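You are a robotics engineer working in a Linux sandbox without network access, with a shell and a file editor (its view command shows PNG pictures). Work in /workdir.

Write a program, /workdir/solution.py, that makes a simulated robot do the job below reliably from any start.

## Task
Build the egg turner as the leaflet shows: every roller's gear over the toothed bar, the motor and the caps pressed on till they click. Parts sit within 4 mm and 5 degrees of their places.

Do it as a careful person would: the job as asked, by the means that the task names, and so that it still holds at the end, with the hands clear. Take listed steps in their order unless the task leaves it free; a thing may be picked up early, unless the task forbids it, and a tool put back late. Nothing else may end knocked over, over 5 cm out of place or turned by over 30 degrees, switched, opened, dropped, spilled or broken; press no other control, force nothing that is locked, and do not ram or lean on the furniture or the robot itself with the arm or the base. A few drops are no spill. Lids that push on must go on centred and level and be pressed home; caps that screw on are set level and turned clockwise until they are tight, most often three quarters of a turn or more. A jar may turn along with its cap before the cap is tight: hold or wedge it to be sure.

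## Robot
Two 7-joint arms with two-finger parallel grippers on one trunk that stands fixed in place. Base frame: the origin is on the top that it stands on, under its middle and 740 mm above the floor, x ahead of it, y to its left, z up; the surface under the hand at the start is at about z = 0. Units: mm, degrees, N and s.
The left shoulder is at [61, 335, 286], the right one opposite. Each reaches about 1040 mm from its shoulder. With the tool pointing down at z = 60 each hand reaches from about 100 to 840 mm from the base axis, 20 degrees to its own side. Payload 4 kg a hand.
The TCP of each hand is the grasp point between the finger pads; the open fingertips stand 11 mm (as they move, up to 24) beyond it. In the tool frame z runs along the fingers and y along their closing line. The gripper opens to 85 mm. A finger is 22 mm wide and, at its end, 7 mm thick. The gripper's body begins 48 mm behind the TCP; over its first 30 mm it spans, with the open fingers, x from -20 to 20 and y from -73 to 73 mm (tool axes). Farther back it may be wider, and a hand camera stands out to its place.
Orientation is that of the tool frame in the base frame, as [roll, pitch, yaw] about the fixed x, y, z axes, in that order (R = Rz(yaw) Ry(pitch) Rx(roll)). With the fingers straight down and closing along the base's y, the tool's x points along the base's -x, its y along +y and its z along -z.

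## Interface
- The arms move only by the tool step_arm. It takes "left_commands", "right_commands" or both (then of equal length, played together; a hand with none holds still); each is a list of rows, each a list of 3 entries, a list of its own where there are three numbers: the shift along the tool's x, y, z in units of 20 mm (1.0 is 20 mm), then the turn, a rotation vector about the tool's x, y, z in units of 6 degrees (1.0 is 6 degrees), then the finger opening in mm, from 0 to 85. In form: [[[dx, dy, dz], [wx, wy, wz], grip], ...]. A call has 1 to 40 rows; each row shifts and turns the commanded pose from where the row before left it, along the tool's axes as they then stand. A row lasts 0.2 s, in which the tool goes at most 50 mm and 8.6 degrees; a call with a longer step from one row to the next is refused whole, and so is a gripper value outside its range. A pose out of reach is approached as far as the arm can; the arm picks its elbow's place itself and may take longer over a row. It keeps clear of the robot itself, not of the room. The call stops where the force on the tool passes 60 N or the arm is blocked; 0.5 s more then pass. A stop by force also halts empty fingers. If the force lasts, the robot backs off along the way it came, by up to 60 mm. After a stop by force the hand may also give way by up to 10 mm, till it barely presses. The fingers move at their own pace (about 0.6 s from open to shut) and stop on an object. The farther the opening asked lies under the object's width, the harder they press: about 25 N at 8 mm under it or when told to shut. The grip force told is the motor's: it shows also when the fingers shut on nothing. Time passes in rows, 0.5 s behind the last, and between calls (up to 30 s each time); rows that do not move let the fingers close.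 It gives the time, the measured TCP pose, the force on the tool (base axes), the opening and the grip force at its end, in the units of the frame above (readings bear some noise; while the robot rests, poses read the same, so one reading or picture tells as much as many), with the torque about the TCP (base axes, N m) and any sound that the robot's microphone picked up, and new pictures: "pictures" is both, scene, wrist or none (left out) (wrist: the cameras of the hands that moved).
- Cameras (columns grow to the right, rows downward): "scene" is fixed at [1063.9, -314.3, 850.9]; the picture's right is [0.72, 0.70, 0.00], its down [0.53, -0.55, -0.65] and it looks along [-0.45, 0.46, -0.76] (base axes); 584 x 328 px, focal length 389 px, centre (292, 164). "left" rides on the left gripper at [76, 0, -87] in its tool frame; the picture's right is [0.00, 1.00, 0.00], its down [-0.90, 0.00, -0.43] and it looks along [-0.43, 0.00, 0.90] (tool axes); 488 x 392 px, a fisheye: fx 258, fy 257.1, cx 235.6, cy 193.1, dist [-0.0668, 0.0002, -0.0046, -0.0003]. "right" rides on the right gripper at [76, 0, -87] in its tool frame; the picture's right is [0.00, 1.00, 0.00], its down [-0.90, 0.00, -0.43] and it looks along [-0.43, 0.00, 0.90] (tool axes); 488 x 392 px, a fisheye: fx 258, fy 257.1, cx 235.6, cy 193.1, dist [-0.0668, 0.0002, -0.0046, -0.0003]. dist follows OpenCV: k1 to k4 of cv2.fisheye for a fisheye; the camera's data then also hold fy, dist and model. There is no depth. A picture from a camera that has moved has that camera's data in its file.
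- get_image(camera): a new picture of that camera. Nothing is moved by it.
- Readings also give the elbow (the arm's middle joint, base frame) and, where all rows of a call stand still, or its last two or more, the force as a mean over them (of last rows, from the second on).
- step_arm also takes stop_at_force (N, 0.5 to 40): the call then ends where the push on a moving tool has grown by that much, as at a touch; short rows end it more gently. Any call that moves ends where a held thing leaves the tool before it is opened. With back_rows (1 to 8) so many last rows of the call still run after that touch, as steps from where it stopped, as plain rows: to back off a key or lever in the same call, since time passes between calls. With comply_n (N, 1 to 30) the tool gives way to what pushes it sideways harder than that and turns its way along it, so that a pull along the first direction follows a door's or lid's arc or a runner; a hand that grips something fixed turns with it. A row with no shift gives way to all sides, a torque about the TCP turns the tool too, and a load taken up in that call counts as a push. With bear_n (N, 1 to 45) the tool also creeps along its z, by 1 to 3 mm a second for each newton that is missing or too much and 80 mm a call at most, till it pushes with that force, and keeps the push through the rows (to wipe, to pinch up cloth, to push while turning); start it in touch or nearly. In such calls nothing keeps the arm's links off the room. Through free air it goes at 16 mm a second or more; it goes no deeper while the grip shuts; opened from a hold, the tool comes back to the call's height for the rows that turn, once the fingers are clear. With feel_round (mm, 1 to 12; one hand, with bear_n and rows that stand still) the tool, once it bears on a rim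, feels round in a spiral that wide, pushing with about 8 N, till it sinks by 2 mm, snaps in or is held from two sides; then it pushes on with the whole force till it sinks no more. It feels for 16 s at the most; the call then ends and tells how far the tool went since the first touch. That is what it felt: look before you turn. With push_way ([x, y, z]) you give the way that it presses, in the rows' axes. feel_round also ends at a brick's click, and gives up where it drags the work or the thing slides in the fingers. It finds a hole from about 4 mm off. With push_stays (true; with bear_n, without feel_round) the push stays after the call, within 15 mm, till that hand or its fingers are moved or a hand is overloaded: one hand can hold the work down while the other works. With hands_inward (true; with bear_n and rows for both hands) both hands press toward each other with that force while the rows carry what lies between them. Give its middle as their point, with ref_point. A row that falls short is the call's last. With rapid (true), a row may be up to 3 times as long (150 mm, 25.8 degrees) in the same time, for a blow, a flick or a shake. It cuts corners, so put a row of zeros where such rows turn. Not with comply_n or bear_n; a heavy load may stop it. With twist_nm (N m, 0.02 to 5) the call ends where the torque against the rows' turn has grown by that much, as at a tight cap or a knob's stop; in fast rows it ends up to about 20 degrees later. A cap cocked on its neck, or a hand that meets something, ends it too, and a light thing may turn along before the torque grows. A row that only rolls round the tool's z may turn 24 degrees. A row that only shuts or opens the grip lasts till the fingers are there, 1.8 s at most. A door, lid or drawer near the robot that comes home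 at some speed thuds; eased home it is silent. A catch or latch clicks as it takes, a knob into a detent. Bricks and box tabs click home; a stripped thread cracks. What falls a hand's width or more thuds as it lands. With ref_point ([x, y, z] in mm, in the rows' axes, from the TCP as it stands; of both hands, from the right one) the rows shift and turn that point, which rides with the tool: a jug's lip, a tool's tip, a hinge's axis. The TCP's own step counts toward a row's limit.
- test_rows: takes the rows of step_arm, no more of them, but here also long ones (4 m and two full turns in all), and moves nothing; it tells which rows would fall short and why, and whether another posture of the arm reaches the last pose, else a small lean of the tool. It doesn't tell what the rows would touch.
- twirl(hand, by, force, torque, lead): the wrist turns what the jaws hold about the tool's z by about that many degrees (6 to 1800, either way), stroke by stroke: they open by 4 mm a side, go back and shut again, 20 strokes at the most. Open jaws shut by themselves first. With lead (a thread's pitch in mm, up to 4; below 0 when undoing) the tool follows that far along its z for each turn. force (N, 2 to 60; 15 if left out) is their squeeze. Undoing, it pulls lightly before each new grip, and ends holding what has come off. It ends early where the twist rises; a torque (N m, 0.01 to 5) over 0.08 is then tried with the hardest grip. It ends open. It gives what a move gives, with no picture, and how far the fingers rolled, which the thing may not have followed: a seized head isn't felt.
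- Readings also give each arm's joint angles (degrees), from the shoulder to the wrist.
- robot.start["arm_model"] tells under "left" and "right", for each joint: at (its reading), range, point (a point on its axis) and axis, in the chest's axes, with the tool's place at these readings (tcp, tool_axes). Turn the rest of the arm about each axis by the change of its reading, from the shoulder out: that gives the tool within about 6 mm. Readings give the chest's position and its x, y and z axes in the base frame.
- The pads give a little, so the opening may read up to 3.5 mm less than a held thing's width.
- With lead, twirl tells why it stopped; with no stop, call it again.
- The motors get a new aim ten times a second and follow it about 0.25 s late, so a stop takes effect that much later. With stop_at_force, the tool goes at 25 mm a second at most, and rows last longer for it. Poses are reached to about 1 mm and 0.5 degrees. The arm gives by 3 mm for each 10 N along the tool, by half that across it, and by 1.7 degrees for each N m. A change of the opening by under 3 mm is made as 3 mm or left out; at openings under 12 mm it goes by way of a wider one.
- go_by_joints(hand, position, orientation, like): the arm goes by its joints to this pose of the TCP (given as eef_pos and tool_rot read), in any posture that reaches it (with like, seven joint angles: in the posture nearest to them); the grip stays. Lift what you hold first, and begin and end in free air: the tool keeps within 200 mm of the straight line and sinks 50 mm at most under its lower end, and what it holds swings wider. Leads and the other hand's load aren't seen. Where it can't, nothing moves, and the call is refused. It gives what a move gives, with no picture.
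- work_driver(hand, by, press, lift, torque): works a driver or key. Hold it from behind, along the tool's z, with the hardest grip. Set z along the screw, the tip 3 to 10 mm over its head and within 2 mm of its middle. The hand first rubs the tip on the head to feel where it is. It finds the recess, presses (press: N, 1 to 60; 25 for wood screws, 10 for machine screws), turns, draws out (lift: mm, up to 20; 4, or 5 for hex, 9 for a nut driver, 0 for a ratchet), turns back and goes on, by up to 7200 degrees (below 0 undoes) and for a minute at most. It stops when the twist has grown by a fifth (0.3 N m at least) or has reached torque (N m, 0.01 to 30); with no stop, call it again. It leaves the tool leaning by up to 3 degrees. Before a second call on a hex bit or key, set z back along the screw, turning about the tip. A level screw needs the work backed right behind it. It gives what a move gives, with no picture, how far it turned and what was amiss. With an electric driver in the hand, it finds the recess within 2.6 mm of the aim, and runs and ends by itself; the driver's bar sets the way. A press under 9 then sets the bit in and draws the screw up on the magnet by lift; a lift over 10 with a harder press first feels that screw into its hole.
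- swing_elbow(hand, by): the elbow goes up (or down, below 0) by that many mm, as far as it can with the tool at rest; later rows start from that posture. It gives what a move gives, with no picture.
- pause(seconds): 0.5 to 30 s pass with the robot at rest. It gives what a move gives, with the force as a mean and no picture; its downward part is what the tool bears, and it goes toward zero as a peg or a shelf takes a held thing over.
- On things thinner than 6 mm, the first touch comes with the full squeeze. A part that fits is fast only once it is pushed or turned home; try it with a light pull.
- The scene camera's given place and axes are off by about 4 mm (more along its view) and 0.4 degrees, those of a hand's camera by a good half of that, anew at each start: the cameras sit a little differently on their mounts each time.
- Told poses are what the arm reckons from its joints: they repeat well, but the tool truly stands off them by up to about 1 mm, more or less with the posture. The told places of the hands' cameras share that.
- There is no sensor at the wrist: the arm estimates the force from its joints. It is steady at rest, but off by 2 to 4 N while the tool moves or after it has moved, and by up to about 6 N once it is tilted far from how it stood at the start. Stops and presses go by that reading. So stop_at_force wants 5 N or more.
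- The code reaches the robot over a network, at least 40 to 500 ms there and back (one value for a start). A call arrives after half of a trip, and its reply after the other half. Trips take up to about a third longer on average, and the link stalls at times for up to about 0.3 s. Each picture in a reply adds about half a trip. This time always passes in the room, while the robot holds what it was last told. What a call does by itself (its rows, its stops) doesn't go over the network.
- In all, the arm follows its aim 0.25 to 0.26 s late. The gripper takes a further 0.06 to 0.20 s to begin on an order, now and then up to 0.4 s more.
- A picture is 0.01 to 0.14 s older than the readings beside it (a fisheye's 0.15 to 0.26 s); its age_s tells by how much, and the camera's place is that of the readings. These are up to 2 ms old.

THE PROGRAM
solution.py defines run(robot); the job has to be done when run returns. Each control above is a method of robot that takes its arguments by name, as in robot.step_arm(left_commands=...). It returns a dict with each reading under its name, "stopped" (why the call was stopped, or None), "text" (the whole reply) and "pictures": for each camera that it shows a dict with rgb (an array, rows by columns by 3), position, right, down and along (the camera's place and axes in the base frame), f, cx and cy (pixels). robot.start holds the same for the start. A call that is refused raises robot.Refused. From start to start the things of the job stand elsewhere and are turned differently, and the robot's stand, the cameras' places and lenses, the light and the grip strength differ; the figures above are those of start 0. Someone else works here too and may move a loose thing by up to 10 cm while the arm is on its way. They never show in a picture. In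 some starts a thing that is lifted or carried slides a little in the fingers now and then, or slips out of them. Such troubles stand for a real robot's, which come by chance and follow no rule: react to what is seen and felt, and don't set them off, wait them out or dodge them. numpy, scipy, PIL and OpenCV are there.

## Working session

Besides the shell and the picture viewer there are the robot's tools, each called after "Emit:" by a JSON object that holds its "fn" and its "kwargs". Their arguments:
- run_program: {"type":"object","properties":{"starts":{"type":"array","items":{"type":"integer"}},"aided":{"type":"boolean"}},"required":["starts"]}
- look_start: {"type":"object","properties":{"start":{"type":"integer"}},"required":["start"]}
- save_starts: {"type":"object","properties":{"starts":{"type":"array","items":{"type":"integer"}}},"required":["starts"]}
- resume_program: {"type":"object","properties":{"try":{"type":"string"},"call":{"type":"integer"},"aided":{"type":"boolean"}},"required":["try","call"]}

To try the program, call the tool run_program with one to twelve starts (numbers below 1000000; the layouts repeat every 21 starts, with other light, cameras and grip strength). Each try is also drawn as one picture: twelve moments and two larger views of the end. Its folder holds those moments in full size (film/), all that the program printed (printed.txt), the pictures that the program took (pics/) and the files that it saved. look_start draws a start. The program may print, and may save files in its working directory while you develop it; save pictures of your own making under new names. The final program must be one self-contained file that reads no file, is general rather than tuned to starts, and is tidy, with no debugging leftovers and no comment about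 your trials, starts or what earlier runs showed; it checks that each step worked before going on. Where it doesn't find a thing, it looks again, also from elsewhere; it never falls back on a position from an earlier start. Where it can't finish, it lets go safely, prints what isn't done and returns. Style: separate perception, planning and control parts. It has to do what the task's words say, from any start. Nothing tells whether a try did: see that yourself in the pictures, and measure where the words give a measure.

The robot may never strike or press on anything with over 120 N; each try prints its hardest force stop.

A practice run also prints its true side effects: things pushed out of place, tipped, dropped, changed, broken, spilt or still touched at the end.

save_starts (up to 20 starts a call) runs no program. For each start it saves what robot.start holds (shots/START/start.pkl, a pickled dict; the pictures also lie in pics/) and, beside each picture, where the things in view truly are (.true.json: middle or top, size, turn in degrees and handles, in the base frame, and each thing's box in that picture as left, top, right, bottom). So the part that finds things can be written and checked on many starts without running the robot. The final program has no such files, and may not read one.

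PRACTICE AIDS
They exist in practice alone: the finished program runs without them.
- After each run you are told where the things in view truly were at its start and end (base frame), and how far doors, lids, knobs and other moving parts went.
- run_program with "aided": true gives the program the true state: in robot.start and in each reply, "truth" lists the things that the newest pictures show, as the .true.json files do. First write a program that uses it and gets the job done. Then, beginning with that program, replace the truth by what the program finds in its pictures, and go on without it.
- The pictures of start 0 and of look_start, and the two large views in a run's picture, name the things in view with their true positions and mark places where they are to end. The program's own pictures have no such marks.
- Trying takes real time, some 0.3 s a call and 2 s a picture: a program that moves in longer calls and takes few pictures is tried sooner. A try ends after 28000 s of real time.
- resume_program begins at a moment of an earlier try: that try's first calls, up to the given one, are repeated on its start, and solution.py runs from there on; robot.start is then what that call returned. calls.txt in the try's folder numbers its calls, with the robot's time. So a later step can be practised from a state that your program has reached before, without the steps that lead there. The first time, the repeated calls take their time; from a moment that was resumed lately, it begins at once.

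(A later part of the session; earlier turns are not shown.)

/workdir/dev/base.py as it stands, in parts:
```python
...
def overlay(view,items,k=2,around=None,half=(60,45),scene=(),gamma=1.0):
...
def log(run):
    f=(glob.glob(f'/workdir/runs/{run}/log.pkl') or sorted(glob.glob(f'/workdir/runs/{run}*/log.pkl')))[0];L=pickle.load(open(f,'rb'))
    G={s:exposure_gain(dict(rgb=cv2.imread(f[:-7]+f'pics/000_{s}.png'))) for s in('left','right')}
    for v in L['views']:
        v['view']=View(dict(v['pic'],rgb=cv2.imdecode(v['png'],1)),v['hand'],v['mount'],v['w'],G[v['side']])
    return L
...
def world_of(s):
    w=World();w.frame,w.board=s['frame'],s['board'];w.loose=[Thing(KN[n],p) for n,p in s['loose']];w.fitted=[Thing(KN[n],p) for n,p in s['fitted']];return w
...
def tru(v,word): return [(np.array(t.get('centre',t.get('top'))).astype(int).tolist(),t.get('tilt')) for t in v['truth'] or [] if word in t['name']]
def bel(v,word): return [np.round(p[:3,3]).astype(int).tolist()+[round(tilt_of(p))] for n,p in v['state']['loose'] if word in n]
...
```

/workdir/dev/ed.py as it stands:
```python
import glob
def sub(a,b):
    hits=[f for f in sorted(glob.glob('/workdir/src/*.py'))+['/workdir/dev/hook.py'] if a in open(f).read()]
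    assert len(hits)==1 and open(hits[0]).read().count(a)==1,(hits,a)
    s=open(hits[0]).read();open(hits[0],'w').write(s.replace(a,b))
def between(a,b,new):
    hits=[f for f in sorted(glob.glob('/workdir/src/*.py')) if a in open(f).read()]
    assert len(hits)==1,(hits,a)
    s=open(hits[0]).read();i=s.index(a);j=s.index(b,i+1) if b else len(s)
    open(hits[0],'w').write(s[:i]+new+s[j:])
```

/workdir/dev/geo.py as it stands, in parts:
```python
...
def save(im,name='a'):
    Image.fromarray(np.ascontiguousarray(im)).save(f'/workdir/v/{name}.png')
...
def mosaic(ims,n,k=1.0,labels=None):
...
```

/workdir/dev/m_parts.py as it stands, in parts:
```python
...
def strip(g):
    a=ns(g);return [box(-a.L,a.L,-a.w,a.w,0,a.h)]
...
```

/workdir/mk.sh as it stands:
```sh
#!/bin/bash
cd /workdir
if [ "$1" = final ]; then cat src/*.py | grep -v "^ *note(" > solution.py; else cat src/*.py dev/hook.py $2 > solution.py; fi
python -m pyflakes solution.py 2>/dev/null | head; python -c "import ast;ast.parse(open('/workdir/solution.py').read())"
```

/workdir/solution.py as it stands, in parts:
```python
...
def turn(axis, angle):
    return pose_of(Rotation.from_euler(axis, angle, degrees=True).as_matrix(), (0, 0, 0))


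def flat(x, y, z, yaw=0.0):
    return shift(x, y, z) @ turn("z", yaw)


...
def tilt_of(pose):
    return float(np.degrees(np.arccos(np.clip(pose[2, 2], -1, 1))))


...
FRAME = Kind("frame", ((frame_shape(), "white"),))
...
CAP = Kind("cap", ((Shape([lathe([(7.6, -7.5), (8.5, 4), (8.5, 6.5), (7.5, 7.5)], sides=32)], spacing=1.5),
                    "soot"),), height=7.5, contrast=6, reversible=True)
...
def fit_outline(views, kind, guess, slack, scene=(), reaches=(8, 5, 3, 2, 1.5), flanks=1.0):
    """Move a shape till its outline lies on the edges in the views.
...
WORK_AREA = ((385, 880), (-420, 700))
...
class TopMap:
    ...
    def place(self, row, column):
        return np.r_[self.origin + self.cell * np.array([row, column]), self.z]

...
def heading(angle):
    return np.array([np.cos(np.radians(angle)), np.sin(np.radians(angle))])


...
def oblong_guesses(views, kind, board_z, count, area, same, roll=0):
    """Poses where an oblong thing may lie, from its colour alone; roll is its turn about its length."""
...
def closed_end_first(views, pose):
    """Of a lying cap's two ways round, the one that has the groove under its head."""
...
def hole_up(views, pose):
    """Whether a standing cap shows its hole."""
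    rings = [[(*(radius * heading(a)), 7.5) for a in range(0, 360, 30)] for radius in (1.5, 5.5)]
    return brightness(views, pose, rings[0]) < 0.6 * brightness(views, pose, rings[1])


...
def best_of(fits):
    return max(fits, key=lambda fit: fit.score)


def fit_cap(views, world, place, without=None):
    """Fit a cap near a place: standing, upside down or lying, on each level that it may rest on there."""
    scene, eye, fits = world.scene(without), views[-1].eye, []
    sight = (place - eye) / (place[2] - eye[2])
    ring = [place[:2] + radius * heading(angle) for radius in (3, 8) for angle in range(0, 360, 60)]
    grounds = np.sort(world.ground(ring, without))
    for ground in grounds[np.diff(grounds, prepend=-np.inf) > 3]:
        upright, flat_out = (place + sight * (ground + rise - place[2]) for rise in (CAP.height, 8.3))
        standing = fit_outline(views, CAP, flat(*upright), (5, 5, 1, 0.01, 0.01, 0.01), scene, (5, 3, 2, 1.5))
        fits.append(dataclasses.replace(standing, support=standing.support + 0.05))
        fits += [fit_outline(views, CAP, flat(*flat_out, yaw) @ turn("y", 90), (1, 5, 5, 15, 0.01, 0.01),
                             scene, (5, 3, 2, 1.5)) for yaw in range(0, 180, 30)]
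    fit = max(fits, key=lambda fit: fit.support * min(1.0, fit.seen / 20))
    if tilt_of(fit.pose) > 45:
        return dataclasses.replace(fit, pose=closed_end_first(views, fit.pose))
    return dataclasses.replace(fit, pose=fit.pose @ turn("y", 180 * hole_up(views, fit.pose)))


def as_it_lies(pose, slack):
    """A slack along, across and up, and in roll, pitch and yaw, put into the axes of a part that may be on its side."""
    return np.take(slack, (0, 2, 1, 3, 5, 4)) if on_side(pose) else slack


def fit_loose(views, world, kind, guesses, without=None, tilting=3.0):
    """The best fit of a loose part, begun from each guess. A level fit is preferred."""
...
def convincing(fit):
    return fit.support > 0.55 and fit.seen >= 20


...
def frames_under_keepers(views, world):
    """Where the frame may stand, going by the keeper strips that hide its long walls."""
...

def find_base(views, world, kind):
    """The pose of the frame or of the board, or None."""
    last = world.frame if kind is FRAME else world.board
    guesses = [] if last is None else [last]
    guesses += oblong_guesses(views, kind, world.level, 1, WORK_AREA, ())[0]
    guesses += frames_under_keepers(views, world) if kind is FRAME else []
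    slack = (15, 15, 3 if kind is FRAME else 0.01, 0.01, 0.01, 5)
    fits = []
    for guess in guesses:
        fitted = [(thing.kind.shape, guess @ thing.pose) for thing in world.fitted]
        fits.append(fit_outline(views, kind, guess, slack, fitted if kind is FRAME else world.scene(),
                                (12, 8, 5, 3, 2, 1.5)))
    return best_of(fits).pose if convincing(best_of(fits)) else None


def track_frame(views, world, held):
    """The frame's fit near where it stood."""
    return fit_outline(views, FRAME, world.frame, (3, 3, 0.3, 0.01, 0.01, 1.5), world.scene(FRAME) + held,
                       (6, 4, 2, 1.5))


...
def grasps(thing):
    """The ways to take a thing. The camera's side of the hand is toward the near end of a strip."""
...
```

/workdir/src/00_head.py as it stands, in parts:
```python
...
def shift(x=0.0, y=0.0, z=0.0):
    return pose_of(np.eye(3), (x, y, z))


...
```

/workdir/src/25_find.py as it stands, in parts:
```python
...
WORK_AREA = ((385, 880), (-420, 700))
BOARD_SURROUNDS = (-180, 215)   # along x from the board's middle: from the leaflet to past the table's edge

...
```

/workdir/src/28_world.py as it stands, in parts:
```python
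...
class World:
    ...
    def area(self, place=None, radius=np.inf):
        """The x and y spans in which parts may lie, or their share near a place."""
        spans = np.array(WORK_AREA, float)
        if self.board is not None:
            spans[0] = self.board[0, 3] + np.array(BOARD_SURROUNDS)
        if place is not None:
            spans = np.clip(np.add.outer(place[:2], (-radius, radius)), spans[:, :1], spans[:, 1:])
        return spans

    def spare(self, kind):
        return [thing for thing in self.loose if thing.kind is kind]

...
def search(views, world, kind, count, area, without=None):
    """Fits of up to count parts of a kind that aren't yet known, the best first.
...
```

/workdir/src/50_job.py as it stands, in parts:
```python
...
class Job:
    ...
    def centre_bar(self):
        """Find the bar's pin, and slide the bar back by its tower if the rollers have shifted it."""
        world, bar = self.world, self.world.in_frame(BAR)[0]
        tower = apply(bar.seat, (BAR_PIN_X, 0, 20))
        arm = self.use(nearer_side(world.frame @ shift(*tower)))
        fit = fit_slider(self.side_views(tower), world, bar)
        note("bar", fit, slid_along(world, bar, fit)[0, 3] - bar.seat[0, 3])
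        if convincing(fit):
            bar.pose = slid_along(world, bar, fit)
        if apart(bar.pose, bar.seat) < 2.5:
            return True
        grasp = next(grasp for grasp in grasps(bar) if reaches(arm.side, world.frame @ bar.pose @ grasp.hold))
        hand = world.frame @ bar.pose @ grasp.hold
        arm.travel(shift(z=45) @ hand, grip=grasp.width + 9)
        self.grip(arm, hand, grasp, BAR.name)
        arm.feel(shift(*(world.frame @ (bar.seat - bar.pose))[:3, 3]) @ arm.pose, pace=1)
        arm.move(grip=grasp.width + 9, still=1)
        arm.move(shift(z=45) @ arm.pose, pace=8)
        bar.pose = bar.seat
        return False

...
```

```bash
cd /workdir/dev; cat > e.py <<'E'
from ed import *
between('def fit_cap(','def as_it_lies','''def fit_cap(views, world, place, without=None):
    """Fit a cap near a place: standing, upside down or lying, on each level that it may rest on there.

    The lying shape has more freedom to suit the edges, so the standing one gets a head start.
    """
    def merit(fit):
        return (fit.support + 0.05 * (tilt_of(fit.pose) < 45)) * min(1.0, fit.seen / 20)

    scene, eye, fits = world.scene(without), views[-1].eye, []
    sight, reaches = (place - eye) / (place[2] - eye[2]), (5, 3, 2, 1.5)
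    ring = [place[:2] + radius * heading(angle) for radius in (3, 8) for angle in range(0, 360, 60)]
    grounds = np.sort(world.ground(ring, without))
    for ground in grounds[np.diff(grounds, prepend=-np.inf) > 3]:
        upright, flat_out = (place + sight * (ground + rise - place[2]) for rise in (CAP.height, 8.3))
        fits.append(fit_outline(views, CAP, flat(*upright), (5, 5, 1, 0.01, 0.01, 0.01), scene, reaches))
        fits += [fit_outline(views, CAP, flat(*flat_out, yaw) @ turn("y", 90), (1, 5, 5, 15, 0.01, 0.01),
                             scene, reaches) for yaw in range(0, 180, 30)]
    fit = max(fits, key=merit)
    if tilt_of(fit.pose) > 45:
        return dataclasses.replace(fit, pose=closed_end_first(views, fit.pose))
    return dataclasses.replace(fit, pose=fit.pose @ turn("y", 180 * hole_up(views, fit.pose)))


''')
between('def find_base(','def track_frame','''def find_base(views, world, kind):
    """The pose of the frame or of the board, or None."""
    last = world.frame if kind is FRAME else world.board
    guesses = [] if last is None else [last]
    guesses += itertools.chain(*oblong_guesses(views, kind, world.level, 1, WORK_AREA, ()))
    guesses += frames_under_keepers(views, world) if kind is FRAME else []
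    slack = (15, 15, 3 if kind is FRAME else 0.01, 0.01, 0.01, 5)
    fits = []
    for guess in guesses:
        fitted = [(thing.kind.shape, guess @ thing.pose) for thing in world.fitted]
        fits.append(fit_outline(views, kind, guess, slack, fitted if kind is FRAME else world.scene(),
                                (12, 8, 5, 3, 2, 1.5)))
    return best_of(fits).pose if fits and convincing(best_of(fits)) else None


''')
sub('''        grasp = next(grasp for grasp in grasps(bar) if reaches(arm.side, world.frame @ bar.pose @ grasp.hold))
''','''        grasp = max(grasps(bar), key=lambda grasp: reaches(arm.side, world.frame @ bar.pose @ grasp.hold))
''')
for f in ('28_world','30_plan','40_control'):
    p=f'/workdir/src/{f}.py';s=open(p).read();open(p,'w').write(s.strip('\n')+'\n\n\n')
p='/workdir/src/50_job.py';s=open(p).read();open(p,'w').write(s.lstrip('\n'))
for f in ('00_head','10_shapes','20_see','25_find'):
    p=f'/workdir/src/{f}.py';s=open(p).read();open(p,'w').write(s.strip('\n')+'\n\n\n')
E
python e.py; cd ..; ./mk.sh final; grep -n -B3 -A1 "^# =====" solution.py | grep -v "^--" | cut -c1-60 | head -70 | tail -30; python - <<'E'
import re
s=open('/workdir/solution.py').read();print(len(re.findall(r'\n\n\n\n',s)))
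E
```

```text
547:# ======================================================
548-
700-    return kept[:count]
701-
702-
703:# ======================================================
704-# Perception: what is where
705:# ======================================================
706-
1040-    return dataclasses.replace(fit, pose=inverse(view.h
1041-
1042-
1043:# =====================================================
1044-# Planning
1045:# =====================================================
1046-
1458-    return None
1459-
1460-
1461:# =====================================================
1462-# Control
1463:# =====================================================
1464-
1602-        self._forget_aim()
1603-
1604-
1605:# =====================================================
1606-# The job
1607:# =====================================================
1608-
0
```

```bash
cd /workdir/dev; ls ../runs | cut -c1-3 | uniq -c | tr '\n' ' '; cat > t.py <<'E'
from base import *
import multiprocessing as mp,os
def one(r):
    try: L=log(r)
    except Exception: return None
    V=[v for v in L['views'] if v['who'][0]=='look_over'][:4]
    first=next(v for v in L['views'] if v['who'][0]=='examine')
    if not any(v['truth'] for v in V): return None
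    M={s:[v for v in L['views'] if v['side']==s][-1]['mount'] for s in('left','right')}
    for v in V: v['view'].mount=M[v['side']]
    w=world_of(first['state']);old=[t.pose for t in w.spare(CAP)];w.loose=[t for t in w.loose if t.kind is not CAP]
    T={tuple(t.get('centre',t.get('top'))) for v in V for t in v['truth'] if 'cap' in t['name']}
    fits=search([v['view'] for v in V],w,CAP,4,w.area())
    def bad(ps): return [p[:3,3].round().tolist() for p in ps if min(np.linalg.norm(p[:2,3]-t[:2]) for t in map(np.array,T))>8]
    return r,len(T),'old',len(old),bad(old),'new',len(fits),bad([f.pose for f in fits]),[round(f.score,2) for f in fits]
R={}
for r in sorted(os.listdir('/workdir/runs')):
    if r[:3]>='012' and os.path.exists(f'/workdir/runs/{r}/log.pkl'): R[r[4:]]=r
with mp.Pool(2) as p:
    out=[o for o in p.map(one,list(R.values())) if o]
print(len(out))
for o in out:
    if o[4] or o[7] or o[3]!=4 or o[6]!=4: print(*o)
print(sorted(min(o[8]) for o in out))
E
time python t.py | cut -c1-260
```

```text
      1 003       1 004       1 005       1 006       1 007       8 008      12 009       1 010       3 011       8 012      12 013      12 014       6 020       4 021       6 022       6 023       6 024 31
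013_start12 4 old 4 [[605.0, -422.0, 9.0]] new 4 [[605.0, -422.0, 9.0]] [1.19, 1.14, 1.04, 1.01]
024_start102 4 old 4 [[494.0, -421.0, 9.0]] new 4 [[494.0, -421.0, 9.0]] [1.3, 1.12, 0.98, 0.96]
[0.92, 0.93, 0.96, 0.96, 0.96, 0.98, 0.99, 1.01, 1.04, 1.06, 1.06, 1.08, 1.09, 1.11, 1.12, 1.12, 1.13, 1.13, 1.16, 1.17, 1.17, 1.17, 1.17, 1.18, 1.18, 1.2, 1.2, 1.2, 1.21, 1.21, 1.28]
real	4m13.224s
user	8m0.461s
sys	0m7.686s
```

```bash
cd /workdir/dev; cat > t.py <<'E'
from base import *
ims=[]
for r,ps in (('013_start12',[(605,-422,9)]),('024_start102',[(494,-421,9),(595,-10,17)])):
    L=log(r);V=[v for v in L['views'] if v['who'][0]=='look_over'][:4]
    first=next(v for v in L['views'] if v['who'][0]=='examine');print(bel(first,'cap'),tru(V[1],'cap'))
    ims.append(overlay(V[0]['view'],[(CAP.shape,shift(*ps[0]))],k=1))
    for p in ps[1:]: ims.append(overlay(V[1]['view'],[(CAP.shape,shift(*p))],k=1))
save(mosaic(ims,3))
E
python t.py | cut -c1-260
```

```text
[[605, -422, 9, 90], [707, 229, 18, 0], [730, 20, 18, 0], [716, 164, 18, 0]] [([646, -20, 17], 0), ([714, 165, 17], 0), ([706, 230, 17], 0), ([730, 20, 17], 0)]
[[759, 374, 9, 90], [719, 262, 17, 0], [656, 3, 17, 0], [494, -421, 9, 90]] [([718, 263, 17], 0), ([656, 3, 17], 0), ([595, -10, 17], 0), ([758, 374, 8], 87)]
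```

View /workdir/v/a.png

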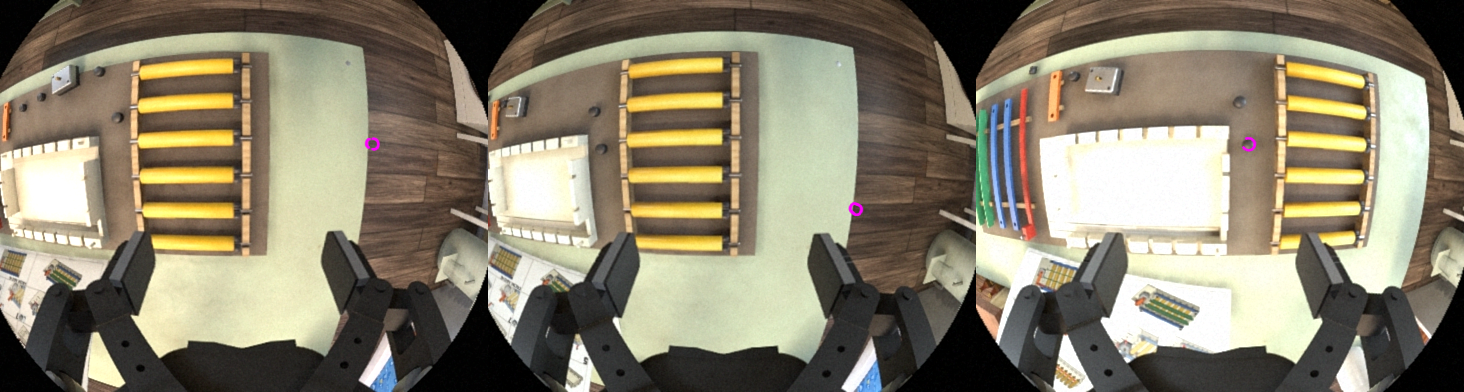

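```bash
cd /workdir/dev; cat > e.py <<'E'
from ed import *
sub('''BOARD_SURROUNDS = (-180, 215)   # along x from the board's middle: from the leaflet to past the table's edge''',
'''BOARD_SURROUNDS = ((-180, 215), (-530, 530))    # from the board's middle; along x from the leaflet to the table's edge''')
sub('''        spans = np.array(WORK_AREA, float)
        if self.board is not None:
            spans[0] = self.board[0, 3] + np.array(BOARD_SURROUNDS)
''','''        spans = np.array(WORK_AREA, float) if self.board is None else self.board[:2, 3:] + BOARD_SURROUNDS
''')
E
python e.py; cat > t.py <<'E'
from base import *
for r in ('013_start12','024_start102'):
    L=log(r)
    V=[v for v in L['views'] if v['who'][0]=='look_over'][:4]
    first=next(v for v in L['views'] if v['who'][0]=='examine')
    M={s:[v for v in L['views'] if v['side']==s][-1]['mount'] for s in('left','right')}
    for v in V: v['view'].mount=M[v['side']]
    w=world_of(first['state']);w.loose=[t for t in w.loose if t.kind is not CAP];print(w.area())
    print([(f.pose[:3,3].round().tolist(),round(f.score,2)) for f in search([v['view'] for v in V],w,CAP,4,w.area())])
E
python t.py | cut -c1-260; cd ..; ./mk.sh dev; awk 'length>120{print FILENAME": "FNR": "length}' src/*.py
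```

```text
[[ 402.04  797.04]
 [-349.81  710.19]]
[([707.0, 229.0, 18.0], 1.14), ([730.0, 20.0, 18.0], 1.05), ([716.0, 164.0, 18.0], 1.01), ([646.0, -20.0, 18.0], 0.96)]
[[ 401.01  796.01]
 [-349.6   710.4 ]]
[([759.0, 374.0, 9.0], 1.3), ([719.0, 262.0, 17.0], 1.12), ([656.0, 3.0, 17.0], 0.96), ([595.0, -10.0, 18.0], 0.91)]
```

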